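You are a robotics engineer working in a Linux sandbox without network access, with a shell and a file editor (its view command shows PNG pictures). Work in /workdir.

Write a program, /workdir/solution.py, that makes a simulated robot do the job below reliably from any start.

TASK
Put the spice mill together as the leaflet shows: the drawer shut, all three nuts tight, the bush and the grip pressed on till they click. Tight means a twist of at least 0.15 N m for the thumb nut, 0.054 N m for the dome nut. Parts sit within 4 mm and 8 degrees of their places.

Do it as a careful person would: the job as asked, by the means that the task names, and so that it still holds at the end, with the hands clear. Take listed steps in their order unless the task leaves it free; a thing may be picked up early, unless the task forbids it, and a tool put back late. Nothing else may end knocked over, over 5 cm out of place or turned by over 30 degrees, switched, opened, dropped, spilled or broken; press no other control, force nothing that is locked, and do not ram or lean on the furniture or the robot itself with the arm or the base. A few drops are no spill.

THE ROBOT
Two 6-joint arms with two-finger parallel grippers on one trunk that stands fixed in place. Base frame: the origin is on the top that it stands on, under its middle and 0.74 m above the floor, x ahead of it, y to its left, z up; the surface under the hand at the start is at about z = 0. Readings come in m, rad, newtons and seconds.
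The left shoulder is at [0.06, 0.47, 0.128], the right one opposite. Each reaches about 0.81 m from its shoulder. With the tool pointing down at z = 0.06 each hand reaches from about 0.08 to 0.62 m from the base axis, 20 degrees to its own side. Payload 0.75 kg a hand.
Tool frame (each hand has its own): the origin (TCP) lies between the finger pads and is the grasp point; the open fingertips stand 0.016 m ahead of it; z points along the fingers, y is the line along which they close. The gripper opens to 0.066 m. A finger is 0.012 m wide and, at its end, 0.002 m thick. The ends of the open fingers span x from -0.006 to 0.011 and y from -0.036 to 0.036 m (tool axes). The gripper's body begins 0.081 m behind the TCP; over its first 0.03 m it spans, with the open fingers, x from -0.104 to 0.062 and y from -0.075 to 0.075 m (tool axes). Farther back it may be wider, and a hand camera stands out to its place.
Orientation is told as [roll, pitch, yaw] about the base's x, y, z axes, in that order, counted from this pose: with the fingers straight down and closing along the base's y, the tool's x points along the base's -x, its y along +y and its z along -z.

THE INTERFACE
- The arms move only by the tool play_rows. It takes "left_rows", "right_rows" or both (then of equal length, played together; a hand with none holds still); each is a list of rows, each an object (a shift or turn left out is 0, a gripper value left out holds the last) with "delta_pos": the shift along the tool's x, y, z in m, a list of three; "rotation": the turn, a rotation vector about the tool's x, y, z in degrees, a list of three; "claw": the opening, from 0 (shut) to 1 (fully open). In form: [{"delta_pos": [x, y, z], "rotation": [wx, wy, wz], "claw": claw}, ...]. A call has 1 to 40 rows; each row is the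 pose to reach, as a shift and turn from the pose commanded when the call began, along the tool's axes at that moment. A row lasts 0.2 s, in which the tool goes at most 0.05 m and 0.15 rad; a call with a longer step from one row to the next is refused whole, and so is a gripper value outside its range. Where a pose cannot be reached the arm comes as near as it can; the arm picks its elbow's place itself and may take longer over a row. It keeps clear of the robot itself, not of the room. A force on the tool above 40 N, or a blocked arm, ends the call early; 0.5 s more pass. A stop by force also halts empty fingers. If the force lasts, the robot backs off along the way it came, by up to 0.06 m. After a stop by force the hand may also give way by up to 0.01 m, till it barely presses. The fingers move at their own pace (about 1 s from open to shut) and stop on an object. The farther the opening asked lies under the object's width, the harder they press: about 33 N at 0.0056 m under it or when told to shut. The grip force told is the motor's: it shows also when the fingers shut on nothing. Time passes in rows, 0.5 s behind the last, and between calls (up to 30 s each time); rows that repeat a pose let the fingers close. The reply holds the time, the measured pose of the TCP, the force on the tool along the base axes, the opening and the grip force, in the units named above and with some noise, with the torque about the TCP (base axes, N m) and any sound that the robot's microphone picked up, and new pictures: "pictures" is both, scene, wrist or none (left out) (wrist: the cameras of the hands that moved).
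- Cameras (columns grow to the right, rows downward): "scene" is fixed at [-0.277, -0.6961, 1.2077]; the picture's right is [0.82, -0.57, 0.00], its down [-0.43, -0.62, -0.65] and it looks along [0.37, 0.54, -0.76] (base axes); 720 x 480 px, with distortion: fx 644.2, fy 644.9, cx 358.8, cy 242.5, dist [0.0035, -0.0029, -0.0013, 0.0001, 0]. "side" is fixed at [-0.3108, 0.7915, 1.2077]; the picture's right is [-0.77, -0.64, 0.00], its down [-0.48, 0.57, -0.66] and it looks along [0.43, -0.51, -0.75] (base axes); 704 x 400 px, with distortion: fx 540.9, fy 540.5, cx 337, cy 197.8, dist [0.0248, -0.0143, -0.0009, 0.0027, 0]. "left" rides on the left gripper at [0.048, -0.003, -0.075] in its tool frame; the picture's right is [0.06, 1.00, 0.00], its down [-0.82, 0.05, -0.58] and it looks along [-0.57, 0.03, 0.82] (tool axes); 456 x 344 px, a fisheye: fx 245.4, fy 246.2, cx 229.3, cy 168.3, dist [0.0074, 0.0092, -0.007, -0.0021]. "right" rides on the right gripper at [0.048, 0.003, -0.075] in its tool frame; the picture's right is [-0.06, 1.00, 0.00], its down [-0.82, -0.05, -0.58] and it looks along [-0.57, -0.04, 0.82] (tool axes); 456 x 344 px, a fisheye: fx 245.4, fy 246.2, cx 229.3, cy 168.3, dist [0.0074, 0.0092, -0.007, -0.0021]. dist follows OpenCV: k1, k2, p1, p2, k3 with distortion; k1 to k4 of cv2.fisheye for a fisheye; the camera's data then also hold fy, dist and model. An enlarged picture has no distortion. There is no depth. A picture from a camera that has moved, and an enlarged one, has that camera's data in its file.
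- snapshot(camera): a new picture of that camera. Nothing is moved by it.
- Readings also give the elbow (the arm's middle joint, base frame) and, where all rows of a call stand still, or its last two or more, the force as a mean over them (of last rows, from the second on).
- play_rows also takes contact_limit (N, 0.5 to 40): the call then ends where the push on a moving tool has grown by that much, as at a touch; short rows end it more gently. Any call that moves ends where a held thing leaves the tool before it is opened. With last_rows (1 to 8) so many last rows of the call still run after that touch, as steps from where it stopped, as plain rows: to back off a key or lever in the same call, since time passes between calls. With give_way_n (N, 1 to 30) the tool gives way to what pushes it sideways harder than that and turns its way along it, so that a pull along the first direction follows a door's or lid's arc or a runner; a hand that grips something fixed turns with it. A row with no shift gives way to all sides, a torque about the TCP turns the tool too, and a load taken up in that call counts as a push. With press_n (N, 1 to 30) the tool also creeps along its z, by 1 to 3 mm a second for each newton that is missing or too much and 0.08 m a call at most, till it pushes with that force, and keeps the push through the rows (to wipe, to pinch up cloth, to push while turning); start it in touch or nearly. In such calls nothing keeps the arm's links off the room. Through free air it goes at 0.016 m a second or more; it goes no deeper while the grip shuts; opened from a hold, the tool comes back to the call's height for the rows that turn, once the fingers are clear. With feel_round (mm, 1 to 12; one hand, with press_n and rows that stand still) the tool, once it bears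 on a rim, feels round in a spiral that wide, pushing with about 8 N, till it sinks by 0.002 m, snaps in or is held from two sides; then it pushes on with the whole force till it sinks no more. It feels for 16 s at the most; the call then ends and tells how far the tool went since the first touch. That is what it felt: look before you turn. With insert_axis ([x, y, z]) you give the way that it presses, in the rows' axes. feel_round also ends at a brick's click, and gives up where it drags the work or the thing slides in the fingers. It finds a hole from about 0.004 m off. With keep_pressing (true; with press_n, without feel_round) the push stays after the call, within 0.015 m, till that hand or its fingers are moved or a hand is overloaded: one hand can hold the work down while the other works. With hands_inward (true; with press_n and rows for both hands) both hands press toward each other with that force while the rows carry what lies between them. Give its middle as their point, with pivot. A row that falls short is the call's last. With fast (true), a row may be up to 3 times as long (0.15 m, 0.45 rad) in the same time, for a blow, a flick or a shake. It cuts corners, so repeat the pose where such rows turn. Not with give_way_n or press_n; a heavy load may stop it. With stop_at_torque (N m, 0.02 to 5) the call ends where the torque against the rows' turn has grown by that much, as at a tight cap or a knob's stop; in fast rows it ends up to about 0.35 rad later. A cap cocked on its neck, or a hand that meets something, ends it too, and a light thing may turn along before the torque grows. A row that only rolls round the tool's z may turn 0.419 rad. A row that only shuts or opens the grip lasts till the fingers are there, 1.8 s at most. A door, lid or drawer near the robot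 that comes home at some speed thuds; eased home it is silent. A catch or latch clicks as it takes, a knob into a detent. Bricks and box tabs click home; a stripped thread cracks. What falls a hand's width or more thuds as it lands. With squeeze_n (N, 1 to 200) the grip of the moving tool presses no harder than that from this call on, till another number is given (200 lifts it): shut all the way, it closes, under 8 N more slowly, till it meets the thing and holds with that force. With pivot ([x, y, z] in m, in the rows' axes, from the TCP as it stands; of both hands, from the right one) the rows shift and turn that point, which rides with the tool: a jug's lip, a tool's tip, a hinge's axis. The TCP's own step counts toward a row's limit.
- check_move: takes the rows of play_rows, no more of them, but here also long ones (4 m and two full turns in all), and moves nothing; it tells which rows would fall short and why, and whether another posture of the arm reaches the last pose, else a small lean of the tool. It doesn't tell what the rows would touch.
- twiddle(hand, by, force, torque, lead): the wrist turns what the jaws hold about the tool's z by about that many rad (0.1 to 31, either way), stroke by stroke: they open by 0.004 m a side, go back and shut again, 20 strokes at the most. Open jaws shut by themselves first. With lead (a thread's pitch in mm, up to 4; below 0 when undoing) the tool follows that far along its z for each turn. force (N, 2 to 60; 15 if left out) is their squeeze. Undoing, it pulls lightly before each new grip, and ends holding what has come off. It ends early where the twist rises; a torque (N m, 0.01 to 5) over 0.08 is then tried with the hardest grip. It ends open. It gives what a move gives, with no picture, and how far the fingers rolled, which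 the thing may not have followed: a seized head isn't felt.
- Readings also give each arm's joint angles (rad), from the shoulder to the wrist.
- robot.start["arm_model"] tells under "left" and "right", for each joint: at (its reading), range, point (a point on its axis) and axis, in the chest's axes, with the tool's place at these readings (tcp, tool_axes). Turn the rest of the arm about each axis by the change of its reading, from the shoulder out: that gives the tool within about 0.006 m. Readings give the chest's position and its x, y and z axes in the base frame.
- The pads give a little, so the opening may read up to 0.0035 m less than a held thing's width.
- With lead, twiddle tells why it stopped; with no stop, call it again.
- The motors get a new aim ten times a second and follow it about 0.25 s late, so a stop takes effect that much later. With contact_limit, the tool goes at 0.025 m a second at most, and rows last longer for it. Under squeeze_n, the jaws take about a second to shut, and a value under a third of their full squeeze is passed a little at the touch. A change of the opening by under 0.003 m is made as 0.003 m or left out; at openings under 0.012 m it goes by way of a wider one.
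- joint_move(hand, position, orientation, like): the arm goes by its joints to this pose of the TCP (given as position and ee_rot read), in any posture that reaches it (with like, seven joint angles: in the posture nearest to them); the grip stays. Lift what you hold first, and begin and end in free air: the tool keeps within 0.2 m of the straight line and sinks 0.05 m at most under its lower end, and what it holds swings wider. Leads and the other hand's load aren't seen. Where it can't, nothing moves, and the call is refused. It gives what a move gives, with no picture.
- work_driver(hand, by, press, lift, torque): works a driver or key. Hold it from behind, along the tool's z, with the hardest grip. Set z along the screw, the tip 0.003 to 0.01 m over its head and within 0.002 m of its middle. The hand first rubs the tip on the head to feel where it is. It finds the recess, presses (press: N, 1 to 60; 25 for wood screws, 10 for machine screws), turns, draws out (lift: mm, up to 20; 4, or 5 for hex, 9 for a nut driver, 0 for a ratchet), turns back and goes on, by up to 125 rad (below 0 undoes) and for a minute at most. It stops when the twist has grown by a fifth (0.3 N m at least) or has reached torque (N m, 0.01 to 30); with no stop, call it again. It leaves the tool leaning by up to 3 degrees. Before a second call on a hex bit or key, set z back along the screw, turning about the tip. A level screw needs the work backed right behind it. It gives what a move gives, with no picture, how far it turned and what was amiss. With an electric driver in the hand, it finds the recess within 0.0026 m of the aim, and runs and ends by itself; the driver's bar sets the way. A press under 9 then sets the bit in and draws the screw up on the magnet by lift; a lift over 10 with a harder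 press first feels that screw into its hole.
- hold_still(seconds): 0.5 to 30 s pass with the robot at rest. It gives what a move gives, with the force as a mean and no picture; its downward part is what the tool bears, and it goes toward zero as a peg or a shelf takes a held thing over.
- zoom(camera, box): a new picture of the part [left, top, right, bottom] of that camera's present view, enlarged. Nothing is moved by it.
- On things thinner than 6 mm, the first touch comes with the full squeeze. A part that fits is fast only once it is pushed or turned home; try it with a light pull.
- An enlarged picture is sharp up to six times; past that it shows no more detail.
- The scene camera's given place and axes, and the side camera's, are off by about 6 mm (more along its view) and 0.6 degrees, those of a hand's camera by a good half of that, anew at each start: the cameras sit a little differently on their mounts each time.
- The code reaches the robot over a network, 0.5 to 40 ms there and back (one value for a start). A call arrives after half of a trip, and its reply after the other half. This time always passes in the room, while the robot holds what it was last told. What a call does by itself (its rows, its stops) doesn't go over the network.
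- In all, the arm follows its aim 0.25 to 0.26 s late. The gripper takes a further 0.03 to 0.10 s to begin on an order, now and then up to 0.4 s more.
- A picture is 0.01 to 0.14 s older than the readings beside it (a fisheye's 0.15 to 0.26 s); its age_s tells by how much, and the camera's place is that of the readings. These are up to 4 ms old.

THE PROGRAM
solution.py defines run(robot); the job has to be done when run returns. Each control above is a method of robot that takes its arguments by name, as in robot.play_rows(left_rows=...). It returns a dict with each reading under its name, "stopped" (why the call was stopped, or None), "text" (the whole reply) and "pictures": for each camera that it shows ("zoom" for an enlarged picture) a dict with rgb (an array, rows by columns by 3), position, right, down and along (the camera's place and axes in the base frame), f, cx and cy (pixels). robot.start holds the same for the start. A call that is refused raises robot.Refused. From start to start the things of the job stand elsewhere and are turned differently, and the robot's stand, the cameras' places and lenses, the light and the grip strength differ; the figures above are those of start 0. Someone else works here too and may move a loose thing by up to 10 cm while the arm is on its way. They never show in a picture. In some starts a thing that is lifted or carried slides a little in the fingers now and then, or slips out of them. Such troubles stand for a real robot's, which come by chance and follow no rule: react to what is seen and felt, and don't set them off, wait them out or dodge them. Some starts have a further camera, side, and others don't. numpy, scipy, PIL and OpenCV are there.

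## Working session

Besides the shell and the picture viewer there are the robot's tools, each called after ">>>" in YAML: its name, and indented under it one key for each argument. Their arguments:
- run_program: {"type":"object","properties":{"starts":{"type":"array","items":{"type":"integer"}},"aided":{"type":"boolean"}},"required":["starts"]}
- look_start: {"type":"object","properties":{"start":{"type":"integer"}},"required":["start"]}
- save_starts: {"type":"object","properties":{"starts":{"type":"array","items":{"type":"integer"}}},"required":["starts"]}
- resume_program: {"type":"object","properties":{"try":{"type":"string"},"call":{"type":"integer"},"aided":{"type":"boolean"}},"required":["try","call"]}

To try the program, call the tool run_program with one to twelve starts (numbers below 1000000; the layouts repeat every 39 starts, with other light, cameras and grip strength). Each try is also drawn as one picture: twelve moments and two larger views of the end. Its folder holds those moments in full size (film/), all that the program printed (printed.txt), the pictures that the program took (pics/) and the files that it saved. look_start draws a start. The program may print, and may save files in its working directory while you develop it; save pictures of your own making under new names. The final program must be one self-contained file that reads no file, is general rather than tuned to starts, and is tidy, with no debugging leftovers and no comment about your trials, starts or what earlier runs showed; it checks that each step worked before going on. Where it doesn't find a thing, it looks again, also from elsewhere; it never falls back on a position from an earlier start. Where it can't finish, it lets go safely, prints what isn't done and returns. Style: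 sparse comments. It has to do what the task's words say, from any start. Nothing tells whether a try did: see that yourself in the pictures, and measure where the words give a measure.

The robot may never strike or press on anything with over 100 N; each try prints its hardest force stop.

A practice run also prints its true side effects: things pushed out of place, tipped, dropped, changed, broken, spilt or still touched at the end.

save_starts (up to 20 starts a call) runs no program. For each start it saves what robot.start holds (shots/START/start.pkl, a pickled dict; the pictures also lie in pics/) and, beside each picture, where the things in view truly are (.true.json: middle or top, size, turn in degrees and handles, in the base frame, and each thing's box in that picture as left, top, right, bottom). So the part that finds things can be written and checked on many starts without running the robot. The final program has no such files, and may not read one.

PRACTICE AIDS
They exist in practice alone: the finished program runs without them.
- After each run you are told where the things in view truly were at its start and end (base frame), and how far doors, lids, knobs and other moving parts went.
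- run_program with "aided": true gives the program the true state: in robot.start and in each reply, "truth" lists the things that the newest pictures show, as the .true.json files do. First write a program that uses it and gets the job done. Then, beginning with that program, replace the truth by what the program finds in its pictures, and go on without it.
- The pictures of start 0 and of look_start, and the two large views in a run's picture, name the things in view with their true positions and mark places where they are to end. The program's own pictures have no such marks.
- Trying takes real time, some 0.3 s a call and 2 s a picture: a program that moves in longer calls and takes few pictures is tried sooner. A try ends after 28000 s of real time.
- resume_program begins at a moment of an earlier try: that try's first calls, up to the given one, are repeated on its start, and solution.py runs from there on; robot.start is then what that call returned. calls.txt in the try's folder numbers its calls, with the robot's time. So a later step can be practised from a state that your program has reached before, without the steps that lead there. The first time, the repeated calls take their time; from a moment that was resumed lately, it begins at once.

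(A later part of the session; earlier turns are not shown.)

```bash
cd /workdir; cat runs/029_start35/trace.txt | cut -c1-190 | grep -v settle
```

```text
41 mill [0.24 0.15] [ 1.81 -1.07  0.    0.    0.    0.4 ] [np.float64(1.6604551716326277), np.float64(1.4479028412247723)]
50   blob [-143.6  -192.32] thumb nut [-153.58 -186.59    6.99]
51   blob [  -3.15 -269.58] crank [  13.53 -258.97   11.98]
52   blob [ 128.29 -329.17] thumb nut [ 126.9  -327.61    6.99]
53   blob [ -40.62 -173.3 ] collar [ -42.23 -167.81    4.3 ]
54   blob [  53.64 -457.58] dome nut [  53.68 -456.35    9.5 ]
55   blob [ 160.84 -244.22]
56   blob [-136.82 -201.62] thumb nut [-154.8  -188.53    7.  ]
57   blob [-135.71 -201.15]
58   blob [ 106.69 -672.98]
59   blob [ -32.09 -198.5 ]
60   blob [   8.15 -281.77]
61   blob [ 312.18 -403.51]
61   look right ['dra', 'spi', 'rin', 'hop', 'bri', 'bus', 'spa', 'gri', 'spi']
65   blob [126.18  41.66] hopper [109.37  46.41  17.65]
66   blob [ 12.16 188.28] spindle block [112.05 199.61  11.03]
67   blob [-11.09 184.55] drawer [-17.5  185.02  20.92]
68   blob [-160.58   72.68] spindle [-181.78   75.45   10.04]
69   blob [ 61.4  303.61] ring [ 64.01 303.14   9.4 ]
70   blob [-150.7  -138.59]
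71   blob [-157.08   89.55]
72   blob [84.55 86.71]
73   blob [ 61.66 221.5 ]
74   blob [134.81 259.28]
75   blob [ 34.63 322.27]
75   look left ['bri', 'bus', 'spa', 'gri']
78   blob [  96.87 -261.72] spacer [  99.84 -272.19    5.5 ]
79   blob [ 109.71 -104.94] bush [ 110.72 -100.47    8.29]
80   blob [ 151.48 -227.82] grip [ 153.94 -230.69   12.  ]
81   blob [  85.54 -257.62]
82   blob [-169.73 -117.46]
83   blob [  22.69 -232.01]
84   blob [ 124.02 -220.52]
85   blob [-139.45 -165.07] thumb nut [-150.9  -187.39    7.  ]
86   blob [-141.11 -161.34]
86   look left ['bri']
89   blob [380.25 623.72]
90   blob [162.68 205.48]
91   blob [291.87 434.96]
91   look left ['bri']
95   blob [ 361.58 -630.49]
96   blob [ 102.8  -674.42]
97   blob [  92.89 -295.25]
98   blob [ 115.32 -351.75] thumb nut [ 128.12 -325.57    6.99]
99   blob [ 115.32 -351.75]
99   look right ['bri']
102   blob [ 390.26 -613.87]
103   blob [ 177.41 -245.27]
104   blob [ 316.03 -402.37]
104   look right ['bri']
107   blob [ 102.38 -674.14]
107   look right ['bri']
110   blob [ 392.37 -610.5 ]
111   blob [ 360.22 -109.21]
112   blob [112.57 -10.41]
113   blob [ 176.98 -244.95]
114   blob [ 314.84 -401.27]
114   look right ['bri']
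118   blob [-98.76 459.9 ] bridge [-108.34  457.65    5.53]
118   look left []
120   look left []
120 == 0 drawer t 158.70
120   plan drawer 0.1s left final 0.28 [-45.7  179.33] [-83.   0.] lean [10, 10]
122   sight drawer 0.32 [-0.9   0.82  0.48]
132   hold? 0.31 0.33 [ 0.44  0.02 -0.86 -0.05  0.32  0.11]
132   hold 0.31 open 19.00 [-0.04  0.23  0.17  0.2   0.29  0.02]
137   feed 1 left -0.95 [ 0.5  -0.78 -0.94  0.33  0.06  0.14] F [0.2 1.2 1.6]
145   feed 8 left -0.88 [ 0.89  1.21 -0.28  0.63  0.06  0.36] F [0.6 3.3 0.3]
149   TRUE mill drawer [-54.   1.  33.] -90.00 0 [0.012, 0.054] 
149        mine [-52.92   1.16  33.36]
149 == 1 shut_drawer t 190.20
151   drawer 0.49 [ 0.08  0.73  0.42 -0.   -0.34 -0.42] -32.04
164   feed 8 left 4.01 [-0.01 -0.31 -0.55  0.24  0.57 -1.79] F [-13.4  10.6  11.4]
168   TRUE mill drawer [-22.  -0.  33.] -90.00 0 [0.012, 0.054] 
168        mine [-21.06  -1.3   32.16]
170   drawer 0.44 [-0.19 -0.02  0.23 -0.02 -0.54  0.  ] -0.20
170 == 2 spindle t 207.60
170   plan spindle 4.2s left final 2.31 [-115.77   58.75] [0. 0.] lean [36, 60]
172   sight spindle 0.31 [ 0.5   0.59 -2.51]
179 STOP play_rows stopped in row 2 (left hand): the force on the tool passed its limit at 40 N (the readings are from after the stop); the commanded pose is now the measured one
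184   hold? 0.20 0.25 [-2.88 -0.08  0.46 -0.07  0.27 -0.11]
184   hold 0.20 open 9.00 [ 0.07  0.01  0.03 -0.12  0.47  0.  ]
185   frame 0.25 [0. 0. 0.] [0. 0. 0.]
186   enter [ 0.  0. 73.]
193   feed 2 left -0.34 [ 0.38  0.95 -8.34 -0.21  0.07 -0.04] F [-0.4 -0.2 -0.1]
195   feed 2 left -0.36 [ 0.54  0.37 -2.36 -0.35  0.17  0.04] F [-0.9  0.4  4.5]
199   TRUE grinding spindle [ -0.  -0. 125.] 121.00 0 [0.057, 0.194] 
199        mine [  0.03  -1.07 122.14]
199 == 3 ring t 242.40
199   plan ring 1.1s left final 0.36 [ 64.01 303.14] [0. 0.] lean [25, 25]
201   sight ring 0.20 [-3.14  0.41  0.  ]
209   hold? 0.36 0.36 [-0.04  0.01  0.08 -0.02 -0.09  0.01]
209   hold 0.36 open 44.40 [ 0.55  0.31  0.33 -0.07 -0.98 -0.  ]
210   frame 0.55 [-0.28  0.58 -0.17] [ 0.    0.   -0.02]
211   tip 0.37 [  0.28  -0.47 193.01] 0 [31.0]
211   enter [  0.28  -0.47 193.01]
216   feed 3 left -0.61 [ -1.48   0.52 -12.61   0.26  -0.14  -0.1 ] F [ 1.2 -0.6 -0.1]
216   enter [-0.28  0.58 94.33]
221   feed 1 left -0.75 [ 0.47 -0.09 -4.74 -0.04  0.36 -0.02] F [-0.8  0.6 -0.1]
222   feed 1 left 1.48 [ 2.35  0.07 -0.52 -0.02 -0.15  0.03] F [-0.3 -0.2  5.5]
226   TRUE grinding ring [-0. -0. 97.] -163.00 0 [0.087, 0.106] 
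226        mine [ 0.94 -1.4  96.72]
226 == 4 hopper t 276.70
226   plan hopper 0.4s left final 0.32 [109.38  46.41] [0. 0.] lean [32, 32]
228   sight hopper 0.19 [-2.32  0.28 -0.02]
242   hold? 0.13 0.17 [ 0.21 -0.2  -0.07  0.98 -0.07 -0.01]
242   hold 0.13 open 1.70 [ 0.35  0.13  0.28 -0.18 -1.7  -0.  ]
243   frame 0.39 [-0.36  1.   -0.29] [-0.03 -0.01 -0.05]
244   tip 0.46 [  0.09   0.35 193.02] 0 [31.0]
244   enter [  0.09   0.35 193.02]
248   feed 2 left -1.12 [ -0.37  -0.05 -13.12   0.09   0.29  -0.12] F [ 0.1 -0.8  1.4]
248   enter [ -0.36   1.01 106.51]
253   feed 1 left 0.45 [-0.61 -0.17 -5.55  0.06  0.35 -0.22] F [ 0.4 -0.9  0.9]
255   feed 2 left 1.68 [ 0.98 -0.28 -0.32 -0.1  -0.06 -0.05] F [-2.6  5.5 10. ]
260   TRUE brass hopper [ -0.  -2. 112.] 15.00 0 [0.094, 0.129] 
260        mine [ -0.11   0.06 111.55]
260 == 5 bridge t 315.80
260   plan bridge 0.1s left final 1.90 [-108.34  457.65] [0. 0.] lean [20, 20]
262   sight bridge 0.17 [-0.31 -0.5   0.06]
271   hold? 0.25 0.30 [ 0.36  0.16  0.19  0.1   1.2  -0.2 ]
271   hold 0.25 open 15.30 [-0.38  0.23  0.19 -0.22  0.64  0.3 ]
272   frame 0.69 [ 0.15  0.32 -0.15] [ 0.    0.   -0.01]
273   tip 0.36 [ -1.37  -0.24 193.01] 0 [31.0]
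273   enter [ -1.37  -0.24 193.01]
280   feed 3 left -0.89 [ -1.1    0.17 -12.89   0.39   0.08   0.06] F [ 0.7 -1.1  0.6]
280   enter [  0.15   0.32 151.25]
289   feed 2 left -1.21 [ 0.5   0.38 -8.21 -0.13  0.37  0.39] F [-0.1 -0.1 -0.2]
291   feed 2 left 1.84 [ 1.26  0.58 -0.16 -0.01  0.06  0.31] F [-0.6  3.1  8.5]
295   TRUE mill bridge [ -0.  -1. 137.] -90.00 0 [0.131, 0.142] 
295        mine [  0.73  -0.95 137.49]
295 == 6 thumb_nut t 357.40
295   plan thumb nut 0.4s left final 0.00 [-150.9  -187.39] [ 0. 62.] lean [0, 0]
297   sight thumb nut 0.45 [-0.05  0.17 -0.  ]
306   hold? 0.57 0.57 [-0.04  0.01  0.07  0.04 -0.1  -0.  ]
306   hold 0.57 open 25.30 [ 0.24  0.22 -0.01 -0.23  0.23  0.  ]
307   frame 0.66 [ 0.54 -0.03 -0.05] [ 0.01  0.02 -0.02]
321   feed 3 left 6.03 [-0.23  0.43  6.03 -0.1   0.11 -0.14] F [-2.6  3.2 13.6]
322   roll True 2.49 M 0.07 F [-0.9  1.8 10.3] tip [ -0.14  61.95 147.7 ] 25.30
324   pull 0.09 [ -1.5   1.5 -13.3] 3.88
326 == 7 tighten_thumb_nut t 395.40
328   roll True 2.49 M 0.02 F [ 0.8 -2.2 -1.6] tip [ -0.    61.66 149.32] 25.30
333   roll True 2.50 M 0.08 F [ 3.1 -5.3 -0.3] tip [  0.68  61.91 146.92] 25.50
335   roll True 2.48 M 0.07 F [ 1.7 -1.4 -0.4] tip [ -0.42  62.11 146.81] 25.30
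337   roll True 2.48 M 0.04 F [ 0.3 -3.2  0.1] tip [ -0.14  61.81 147.04] 25.30
343   roll True 2.49 M 0.02 F [ 1.3 -0.8  1.4] tip [  0.8   61.65 144.71] 25.30
348   roll True 2.49 M 0.05 F [ 1.5 -3.9 -1.1] tip [  0.18  61.8  142.45] 25.30
354 STOP play_rows stopped in row 16 (left hand): the torque grew by the amount asked; the commanded pose is now the measured one
355   roll False -0.09 M 0.02 F [ 1.1  0.3 -0.3] tip [ -1.2   63.   143.84] 25.30
360 STOP play_rows stopped in row 4 (left hand): the torque grew by the amount asked; the commanded pose is now the measured one
361   roll False 0.08 M -0.03 F [-0.4 -0.8 -2.4] tip [  0.25  61.54 145.74] 25.60
361   tight after 5.15 stopped in row 4 (left hand): the torque grew by the amount asked; the commanded pose is now the measured one
365   TRUE thumb nut [ -0.  62. 147.] 129.00 0 [0.14, 0.154] 
365 == 8 thumb_nut t 485.50
365   plan thumb nut 2.5s right relay 0.00 [ 128.12 -325.57] [-118.06 -178.1 ] lean [0, 0]
368   sight thumb nut 0.48 [ 1.27 -0.35  0.59]
378   feed 1 left 2.91 [-0.6   0.46  1.91 -0.    0.24 -0.07] F [-0.3 -2.3 12.5]
382   TRUE thumb nut [-119. -179.    7.] 144.00 0 [0.0, 0.014] 
382        mine [-118.62 -177.64    8.91]
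382   plan thumb nut 0.6s left final 0.00 [-118.65 -177.64] [  0. -62.] lean [0, 0]
385   sight thumb nut 0.49 [-0.01 -1.73  0.02]
395   hold? 0.53 0.54 [-0.06  0.02  0.11 -0.07 -0.1   0.  ]
395   hold 0.53 open 24.60 [ 0.1   0.26 -0.05 -0.14  0.26  0.  ]
396   frame 0.66 [ 0.23 -0.14 -0.07] [-0.    0.01 -0.  ]
403   feed 4 left 5.95 [ 0.52  0.58  5.95 -0.35  0.55 -0.06] F [ 1.  -2.3  7.4]
404   roll True 2.48 M 0.01 F [ 0.4 -0.4  3.7] tip [ -0.98 -61.98 149.09] 25.20
406   pull 0.10 [ -0.3   0.7 -14.9] 5.03
408 == 9 tighten_thumb_nut t 544.20
413   roll True 2.49 M 0.03 F [ 0.7 -3.5  0.8] tip [ -0.15 -62.39 148.19] 25.30
415   roll True 2.49 M 0.03 F [ 0.9 -3.4 -0.2] tip [ -0.21 -62.23 148.5 ] 25.30
420   roll True 2.48 M 0.03 F [ 1.7 -3.9 -0.4] tip [ -0.47 -62.29 145.79] 25.30
424   roll True 2.49 M 0.06 F [ 1.5 -2.7 -0.3] tip [ -0.17 -62.21 145.88] 25.30
426   roll True 2.48 M 0.04 F [ 1.4 -3.9 -0.5] tip [ -0.13 -62.34 145.68] 25.30
428   roll True 2.48 M 0.03 F [-0.6  0.1  1.2] tip [ -0.28 -62.22 145.76] 25.30
430 STOP play_rows stopped in row 16 (left hand): the torque grew by the amount asked; the commanded pose is now the measured one
431   roll False 0.04 M 0.06 F [ 0.1 -1.  -0.5] tip [ -0.36 -61.79 145.89] 25.30
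433 STOP play_rows stopped in row 5 (left hand): the torque grew by the amount asked; the commanded pose is now the measured one
434   roll False 0.14 M 0.02 F [ 1.2 -1.3  0. ] tip [ -0.34 -61.62 145.9 ] 24.60
434   tight after 5.17 stopped in row 5 (left hand): the torque grew by the amount asked; the commanded pose is now the measured one
438   TRUE thumb nut [ -0. -62. 147.] -144.00 0 [0.14, 0.154] 
438 == 10 bush t 623.40
438   plan bush 0.7s left final 0.07 [ 110.72 -100.47] [0. 0.] lean [10, 10]
440   sight bush 0.57 [-1.05 -0.16  0.26]
451   hold? 0.38 0.41 [-0.25  0.03  0.58 -0.03 -1.28  0.01]
451   hold 0.38 open 23.70 [ 0.39  0.14  0.05  0.09  0.6  -0.  ]
452   frame 0.73 [ 0.14  0.01 -0.07] [0.   0.01 0.06]
453   tip 0.46 [  0.15   0.06 193.  ] 0 [31.0]
453   enter [  0.15   0.06 193.  ]
472   feed 5 left -1.08 [ -1.09  -0.52 -27.08   0.04  -0.65  -0.08] F [ 0.8 -0.8  0.4]
472   enter [  0.14   0.01 142.13]
476   feed 1 left 0.39 [ 0.87 -0.32 -3.61  0.09 -0.12 -0.01] F [ 1.1 -2.1  2.3]
477   feed 1 left 1.37 [ 1.5   0.06  0.87  0.1  -0.26  0.02] F [ 0.3  0.1 10.2]
481   TRUE nylon bush [ -0.  -0. 144.] 22.00 0 [0.135, 0.152] 
481        mine [  0.92  -1.24 144.1 ]
481 == 11 press_bush t 663.40
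483   top [ 0.65 -1.03  0.87]
486   press 10 [-0.3  0.7 10.7] [ 1.51 -1.23 -0.07]
487   press 17 [-0.2  0.  12.8] [ 1.4  -1.15 -0.06]
488   press 24 [ 0.  -0.6 19.2] [ 1.39 -1.05 -0.28]
489     heard: snap
489   press 30 [ 1.  -3.2 26.4] [ 1.27 -0.72 -1.07]
492   TRUE nylon bush [ -0.  -1. 143.] 22.00 0 [0.134, 0.151] 
492 == 12 spacer t 672.80
492   plan spacer 0.6s left final 2.05 [  99.84 -272.19] [0. 0.] lean [30, 30]
494   sight spacer 0.35 [-1.57  1.58 -0.01]
501   hold? 0.47 0.47 [-0.09  0.02  0.19  0.01 -0.07 -0.01]
501   hold 0.47 open 18.30 [ 0.46  0.17  0.25 -0.05  0.94 -0.  ]
502   tip 0.28 [  0.67  -0.19 193.01] 0 [33.0]
502   enter [  0.67  -0.19 193.  ]
511   feed 3 left -1.32 [ -0.48  -0.08 -17.32  -0.08   0.1    0.02] F [0.5 0.4 2. ]
516   feed 5 left 0.80 [ 1.53  0.26  0.8   0.08 -0.53  0.04] F [-2.4  4.2 11.1]
520   TRUE spacer [  1.  -1. 157.] 81.00 0 [0.151, 0.162] 
520        mine [  1.63  -1.34 157.3 ]
520 == 13 collar t 699.70
520   plan collar 0.8s left final 0.01 [ -42.23 -167.81] [0. 0.] lean [10, 10]
522   sight collar 0.44 [3.24 0.09 0.55]
530 STOP play_rows stopped in row 4 (left hand): the held thing left the tool; the commanded pose is now the measured one
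530   SLACK 0.10 2.40 [ -38.69 -167.97   71.55]
531 TROUBLE the collar slipped out of the fingers
538   blob [ -37.99 -168.31] collar [ -38.09 -164.09    4.3 ]
538   look right []
538   plan collar 0.8s left final 0.01 [ -38.09 -164.09] [0. 0.] lean [10, 10]
541   sight collar 0.47 [ 0.18 -1.59  0.53]
548   hold? 0.37 0.39 [-0.21  0.02  0.39 -0.06 -0.43  0.01]
548   hold 0.37 open 37.20 [ 0.84  0.28  0.25  0.05 -0.2  -0.  ]
549   tip 0.29 [  0.43  -0.4  193.  ] 33 [33.0]
549   enter [  0.43  -0.4  193.  ]
560   feed 4 left -1.87 [ -0.68   0.46 -17.87  -0.14  -0.46   0.22] F [ 0.  -0.1 -0.4]
563   feed 3 left 0.84 [ 0.44  0.59  0.84 -0.14 -1.28  0.23] F [-0.5  0.9 10.9]
567   TRUE notched collar [  1.  -0. 167.] -131.00 0 [0.162, 0.171] 
567        mine [  1.12  -0.4  167.14]
567 == 14 crank t 758.90
567   plan crank 0.2s right relay 1.53 [  49.62 -243.78] [ -97.42 -208.52] lean [10, 10]
570   sight crank 0.36 [ 0.27  0.65 -0.16]
584   feed 2 left 0.85 [-0.35  0.55 -0.15  0.04  0.26  0.09] F [-0.1 -2.9 12.8]
588   TRUE mill crank [ -60. -210.   12.] 0.00 0 [0.0, 0.024] 
588        mine [ -58.56 -207.92   11.67]
588   plan crank 0.1s left final 0.12 [ -97.76 -207.97] [0. 0.] lean [10, 10]
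591   sight crank 0.41 [-0.57 -1.6   0.17]
600 STOP play_rows stopped in row 4 (left hand): the held thing left the tool; the commanded pose is now the measured one
601 TROUBLE the crank slipped out of the fingers
608   blob [ -64.96 -211.5 ] crank [ -62.27 -209.08   11.98]
608   look right []
608   plan crank 0.1s left final 0.12 [-101.42 -209.27] [0. 0.] lean [10, 10]
611   sight crank 0.41 [ 0.35 -0.3   0.38]
619   hold? 0.33 0.33 [-0.15  0.05  0.4  -0.1  -0.18  0.05]
619   hold 0.33 open 22.80 [ 0.06  0.32  0.06 -0.02 -0.2  -0.93]
620   tip 0.19 [  0.61  -0.72 193.01] 33 [33.0]
620   enter [  0.61  -0.72 193.  ]
630   feed 3 left -0.12 [ -0.25  -0.43 -15.12  -0.24  -0.44  -0.41] F [ 1.4 -3.8  0.5]
632   feed 2 left 0.99 [ 0.1  -0.23  0.99 -0.26 -1.09 -0.32] F [-1.  -0.3  9.9]
636   TRUE mill crank [ 22. -34. 180.] -57.00 9 [0.16, 0.2] 
636        mine [ 21.54 -33.65 184.73]
636 == 15 dome_nut t 857.30
636   plan dome nut 2.7s right relay 0.00 [  53.68 -456.35] [-117.85 -148.1 ] lean [0, 0]
639   sight dome nut 0.36 [1.58 1.27 0.01]
651   feed 1 left 2.12 [-1.59  0.36  1.12 -0.04  0.22  0.28] F [-1.  -2.5 11.7]
655   TRUE dome nut [-119. -149.   10.] -164.00 0 [0.0, 0.019] 
655        mine [-119.4  -147.74   10.62]
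655   plan dome nut 0.7s left final 0.00 [-119.44 -147.74] [0. 0.] lean [0, 0]
658   sight dome nut 0.40 [ 0.37 -1.8  -0.01]
667   hold? 0.28 0.30 [-0.01  0.13  0.81  0.04 -6.53  0.  ]
667   hold 0.28 open 20.90 [ 0.33  0.23  0.04  0.21 -0.69 -0.  ]
668   tip 0.13 [  0.98  -1.   193.  ] 33 [33.0]
681   feed 3 left 7.07 [-0.13  0.15  7.07 -0.25  0.39  0.16] F [-1.4  2.8 14.7]
682   roll True 2.49 M 0.00 F [-1.   1.9  3.5] tip [  1.03  -1.46 185.48] 21.30
684   pull 1.31 [ 0.5 -0.4 -4.5] 2.85
686 == 16 tighten_dome_nut t 927.30
690   roll True 2.50 M 0.01 F [ 1.2 -3.5 -0.2] tip [  0.79  -1.3  187.89] 21.30
692   roll True 2.49 M -0.01 F [ 0.7 -0.5 -1. ] tip [  0.38  -0.89 188.18] 21.30
694   roll True 2.48 M 0.02 F [-0.8 -0.3  0.4] tip [  0.12  -0.89 188.68] 21.10
700   roll True 2.48 M 0.02 F [ 1.2 -3.8  1.1] tip [  1.59  -0.92 184.38] 20.60
703   roll True 2.49 M 0.03 F [ 0.4  1.2 -0.5] tip [ -0.33  -0.93 183.86] 20.60
707   roll True 2.50 M 0.02 F [-0.2 -1.6  0.4] tip [  0.07  -0.78 183.27] 20.70
713 STOP play_rows stopped in row 20 (left hand): the torque grew by the amount asked; the commanded pose is now the measured one
714   roll False 0.90 M -0.03 F [ 0.4 -0.6 -1.5] tip [  0.03  -1.19 183.77] 20.60
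718 STOP play_rows stopped in row 11 (left hand): the torque grew by the amount asked; the commanded pose is now the measured one
719   roll False 0.44 M -0.02 F [-0.4  1.3 -2.3] tip [  0.87  -1.74 185.08] 20.40
719   tight after 5.31 stopped in row 11 (left hand): the torque grew by the amount asked; the commanded pose is now the measured one
723   roll True 2.50 M 0.03 F [ 0.3 -1.7  0.1] tip [  0.94  -1.23 185.06] 21.30
725   roll True -1.85 M 0.01 F [ 0.2  0.1 -0.2] tip [  0.67  -1.51 185.36] 21.40
729   TRUE dome nut [  1.  -1. 193.] -123.00 1 [0.184, 0.203] 
729 == 17 grip t 1038.50
729   plan grip 1.3s right final 1.66 [ 161.23 -215.74] [  0.  -80.3] lean [25, 60]
732   sight grip 0.50 [-1.72  3.07  0.84]
743   hold? 0.29 0.35 [ 0.22  0.05 -0.55 -0.04 -0.4  -0.06]
743   hold 0.29 open 26.50 [ 0.61 -0.04 -0.56 -0.04 -0.16 -0.  ]
744   pin 0.17 [-0.2   0.56 -0.02 -0.02 -0.   -3.93]
744   enter [ -4.33 -80.63 194.99]
751   feed 2 left 0.38 [-0.1  -1.19 -7.62  0.65 -0.31  0.75] F [2.  2.2 0.8]
752   feed 1 left 0.20 [ 1.36 -1.73  0.2   0.8  -0.37  0.73] F [2.2 3.4 1.3]
756   TRUE crank grip [ -6. -82. 194.] -42.00 3 [0.176, 0.212] 
756        mine [ -4.83 -82.9  196.88]
756 == 18 press_grip t 1071.30
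759   top [-0.86  0.97 -0.34]
765   press 10 [-0.6  0.6  2.8] [-0.87  1.25 -5.4 ]
766   press 17 [ 1.5 -5.7 11.5] [-1.39  0.79 -8.59]
767     heard: pop, snap
767   press 24 [ 1.2 -5.6 16.4] [ -3.48  -0.79 -11.3 ]
768     heard: snap
770   TRUE crank grip [ -8. -81. 193.] -44.00 3 [0.175, 0.211] 
771 == end DONE t 1091.90
```

View /workdir/runs/029_start35/film.png

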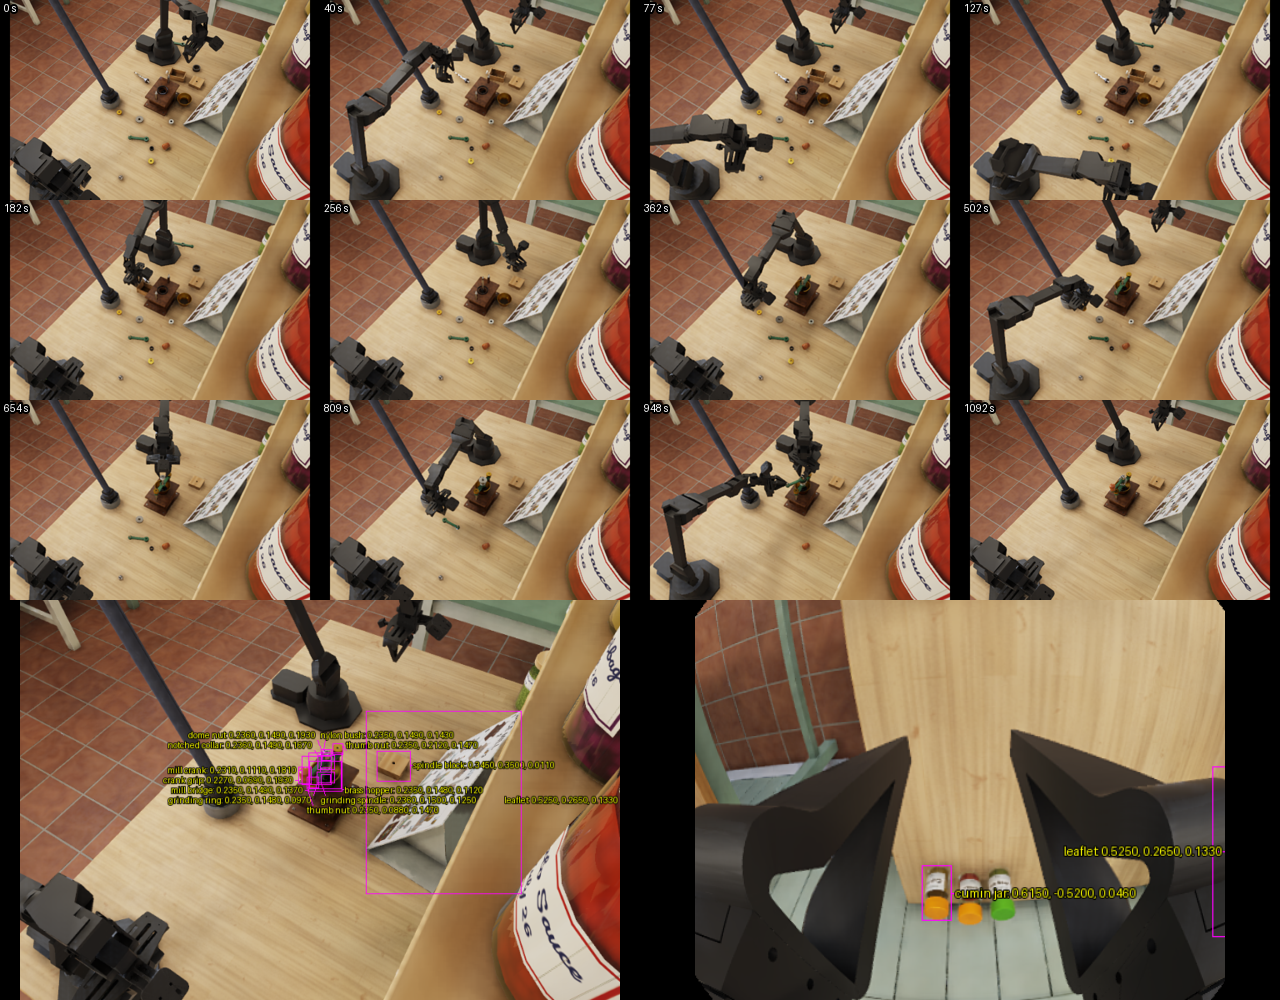

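```bash
cd /workdir && cat runs/029_start0/trace.txt | cut -c1-190 | grep -v -e settle -e blob | tail -n +12
```

```text
96 == 0 drawer t 140.10
96   plan ring 7.3s left relay 1.41 [-133.45   -2.44] [-242.95 -121.47] lean [25, 25]
99   sight ring 0.21 [-0.25  0.7  -0.01]
113   feed 1 left 3.26 [ 1.5  -0.36  2.26 -0.03 -0.24 -0.09] F [-0.3  3.3  6. ]
117   TRUE grinding ring [-243. -122.   10.] 162.00 0 [0.0, 0.019] 
117        mine [-243.31 -122.93   11.65]
117   plan drawer 0.2s left final 0.25 [-259.28   97.71] [-83.   0.] lean [10, 10]
119   sight drawer 0.32 [0.41 2.86 0.27]
134 STOP play_rows stopped in row 6 (left hand): the held thing left the tool; the commanded pose is now the measured one
135 TROUBLE the drawer slipped out of the fingers
141   look left []
141   plan drawer 0.1s right final 0.23 [-158.73    4.87] [-83.   0.] lean [10, 10]
144   sight drawer 0.48 [-0.08  0.25  0.91]
162   hold? 0.36 0.41 [ 0.25 -0.01 -0.39  0.01  0.12 -0.09]
162   hold 0.36 open 19.20 [-0.29  0.01  0.29  0.02  0.13 -0.37]
168   feed 1 left 0.22 [ 0.23 -0.59  0.22 -0.45  0.16  0.17] F [0.5 0.8 2.1]
177   feed 9 left -0.66 [ 0.68 -0.86 -1.11 -0.85  0.53  0.08] F [-1.2 -4.  -0.3]
181   TRUE mill drawer [-53.   1.  33.] -90.00 0 [0.012, 0.054] 
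181        mine [-52.97  -0.51  32.3 ]
181 == 1 shut_drawer t 252.60
184   drawer 0.40 [ 0.64  0.2   0.7  -0.07 -0.14 -0.08] -31.70
201   feed 13 left 2.68 [ 1.32 -1.32 -3.66  1.38  1.33 -2.3 ] F [-11.2   9.7  -2.1]
205   TRUE mill drawer [-22.  -1.  33.] -90.00 0 [0.012, 0.054] 
205        mine [-19.49  -2.98  28.65]
207   drawer 0.36 [-1.58 -1.    0.6   0.02 -0.33  0.2 ] -0.26
207 == 2 spindle t 281.10
207   plan spindle 3.0s left final 3.03 [-72.93 531.4 ] [0. 0.] lean [46, 50]
209   sight spindle 0.23 [-2.67 -0.62  0.15]
225   hold? 0.27 0.26 [-0.18 -0.01  0.36  0.   -0.06  0.  ]
225   hold 0.27 open 8.90 [ 0.14 -0.05 -0.2  -0.15  0.13 -0.  ]
226   frame 0.34 [0.45 0.92 0.02] [-0.03  0.02  0.08]
227   enter [ 0.45  0.91 73.02]
240   feed 3 left -1.12 [-0.35 -0.4  -9.12 -0.1  -0.44 -0.11] F [ 0.6 -0.4  1.3]
243   feed 3 left 3.84 [-5.33 -1.34  1.84 -0.23  1.    0.31] F [ 1.  -0.2 11.8]
247   TRUE grinding spindle [ -0.   0. 125.] -14.00 0 [0.057, 0.194] 
247        mine [ -0.67  -3.17 126.34]
247 == 3 ring t 327.50
247   plan ring 0.6s left final 0.03 [-243.31 -122.97] [0. 0.] lean [25, 25]
249   sight ring 0.19 [0.2  0.53 0.04]
264 TROUBLE the fingers missed the ring
266   plan ring 0.7s left final 0.03 [-243.11 -122.45] [0. 0.] lean [25, 25]
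268   sight ring 0.00 [-2.79  4.08 -1.67]
268 TROUBLE the ring is not where it lay
274   look right []
274   plan ring 0.5s right final 0.32 [-341.29 -119.84] [0. 0.] lean [25, 25]
276   sight ring 0.20 [-0.71 -0.1   0.02]
287   hold? 0.37 0.36 [ 0.06  0.   -0.16  0.06  0.1  -0.03]
287   hold 0.37 open 43.20 [ 0.14 -0.19  0.45 -0.13 -1.25  0.  ]
288   frame 0.54 [-1.16  0.4  -0.07] [-0.01 -0.02  0.03]
289   tip 0.38 [ -0.64   1.03 193.01] 0 [76.0]
289   enter [ -0.64   1.03 193.01]
294   feed 2 left -2.38 [ -1.22   0.76 -14.38  -0.06   0.63   0.39] F [2.4 5.5 0.4]
294   enter [-1.17  0.4  94.43]
299   feed 3 left 0.02 [ 0.28  0.02 -3.98 -0.35 -0.55 -0.27] F [3.1 4.4 0.3]
301   feed 2 left 1.92 [ 0.62  0.08 -0.08  0.03 -0.97  0.02] F [1.2 0.1 4.8]
305   TRUE grinding ring [-1.  0. 97.] -156.00 0 [0.087, 0.106] 
305        mine [-1.01  0.84 97.24]
305 == 4 hopper t 401.40
305   plan hopper 0.4s left final 0.01 [-234.19  284.36] [0. 0.] lean [32, 32]
308   sight hopper 0.30 [0.16 1.01 0.43]
315   hold? 0.09 0.10 [-0.51  0.36 -1.14 -0.19 -6.03 -0.01]
315   hold 0.09 open 1.60 [ 0.2   0.08  0.19 -0.48 -1.09 -0.  ]
316   frame 0.45 [-0.67  0.59 -0.15] [-0.   -0.01  0.03]
317   tip 0.31 [ -0.76  -0.27 193.02] 0 [76.0]
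317   enter [ -0.76  -0.27 193.02]
322   feed 3 left -0.63 [ -0.47   0.12 -12.63  -0.04   0.01  -0.15] F [ 2.1 -4.1  0.2]
322   enter [ -0.68   0.59 106.65]
332   feed 3 left -1.44 [ 0.4  -0.04 -7.44  0.02  0.32 -0.48] F [0.3 0.5 0.5]
334   feed 2 left 2.05 [ 1.07 -0.1   0.05  0.03 -0.21 -0.47] F [-3.5  4.9 12.1]
339   TRUE brass hopper [  2.  -1. 112.] -166.00 0 [0.094, 0.129] 
339        mine [ -0.27  -0.33 112.05]
339 == 5 bridge t 439.40
339   plan bridge 0.1s left final 1.09 [ 45.24 331.04] [0. 0.] lean [15, 15]
341   sight bridge 0.21 [-2.25  1.33 -0.59]
354   hold? 0.21 0.24 [-0.2  -0.02 -1.2   0.2  -1.32 -0.02]
354   hold 0.21 open 15.40 [ 0.63  0.35  0.38 -0.25  0.62  0.46]
355   frame 0.82 [ 0.28 -0.1  -0.03] [0.   0.01 0.04]
356   tip 0.65 [  2.28  18.19 191.91] 0 [76.0]
356   enter [  2.28  18.19 191.91]
366   feed 4 left 0.32 [  1.3   -0.96 -11.68   0.59  -0.93  -0.3 ] F [ 2.8 -3.1  5.3]
366   enter [  0.28  -0.1  151.37]
386   feed 2 left 4.76 [-6.69 10.97 -2.24  1.09 -0.32  1.31] F [ 5.2 -1.4  4.1]
388   feed 1 left 6.34 [-3.42  2.32 -0.66  0.95 -0.62  1.02] F [-1.   6.  11.1]
390   hold? 0.12 0.13 [-0.1  -0.15  1.59  0.05 -0.73  0.08]
390   hold 0.12 open 12.40 [ 0.13 -0.07  0.06 -0.02  0.14 -0.47]
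407   feed 1 left 7.74 [-0.15 -0.17  0.74 -0.11 -0.01 -0.02] F [ 0.2  0.7 10.7]
409   feed 1 left 7.23 [-0.86  2.18  0.23  0.17 -0.37  0.14] F [-2.6  7.5 15.5]
411   hold? 0.12 0.14 [-0.15 -0.01 -1.17  0.03  0.81  0.06]
411   hold 0.12 open 12.40 [ 0.03 -0.4   0.05  0.12 -0.01 -0.25]
416   feed 2 left 8.90 [-0.08  0.82  1.9   0.63 -0.73 -0.1 ] F [ 2.6 -2.2  7.4]
418   feed 1 left 7.88 [-2.29 -0.03  0.88  0.76 -1.06 -0.12] F [-0.6  3.5 10.6]
420   hold? 0.13 0.13 [ 0.06  0.03 -0.72  0.06  0.4  -0.02]
420   hold 0.13 open 12.40 [-0.09  0.02 -0.03 -0.06  0.03  0.1 ]
435   feed 1 left 7.59 [ 0.95  1.6   0.59  0.57 -0.6  -0.5 ] F [ 1.  -0.5  4.7]
437   feed 1 left 6.52 [-1.25  2.49 -0.47  0.73 -1.02 -0.03] F [-0.3  1.6  9.5]
439   hold? 0.12 0.13 [ 0.04  0.04 -0.78  0.09  0.39 -0.03]
439   hold 0.12 open 12.20 [ 0.02  0.13  0.04 -0.13 -0.09  0.07]
443   feed 1 left 8.12 [ 0.67  0.53  1.12  0.2  -0.25  0.2 ] F [ 0.1  1.5 11.5]
445   feed 1 left 7.33 [-0.82  1.11  0.33  0.49 -0.94  0.55] F [-2.2  4.6 15. ]
447   hold? 0.10 0.15 [-2.03  0.15 -1.22  0.02  1.26 -0.15]
447   hold 0.15 open 12.20 [ 1.87  0.15  1.3  -0.08  0.65  0.43]
456   feed 1 left 8.33 [-0.02  0.58  1.33  0.4  -0.57  0.28] F [ 1.9 -1.9  7.5]
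458   feed 1 left 8.43 [-0.58 -0.37  1.43  0.62 -1.08  0.08] F [-0.1  1.8 10.5]
458 TROUBLE the bridge does not go in
461   plan bridge 0.1s left final 1.12 [ 43.   332.37] [0. 0.] lean [15, 15]
462     heard: thud
463   sight bridge 0.00 [ 1.12 -5.73  3.17]
463 TROUBLE the bridge is not where it lay
465 FAILED ile "solution.py", line 1554, in take
    raise Trouble('the %s is not where it lay' % kind.name)
sol.Trouble: the bridge is not where it lay

During handling of the above exception, another exception occurred:

Traceback (most recent call last):
  File "solution.py", line 2237, in run
    job.attempt(getattr(job, name))
    ~~~~~~~~~~~^^^^^^^^^^^^^^^^^^^^
  File "solution.py", line 2040, in attempt
    self.recover()
    ~~~~~~~~~~~~^^
  File "solution.py", line 1708, in recover
    self.lose(arm.held, arm.T[:3, 3])
    ~~~~~~~~~^^^^^^^^^^^^^^^^^^^^^^^^
  File "solution.py", line 1563, in lose
    self.parts.remove(part)
    ~~~~~~~~~~~~~~~~~^^^^^^
ValueError: list.remove(x): x not in list
```

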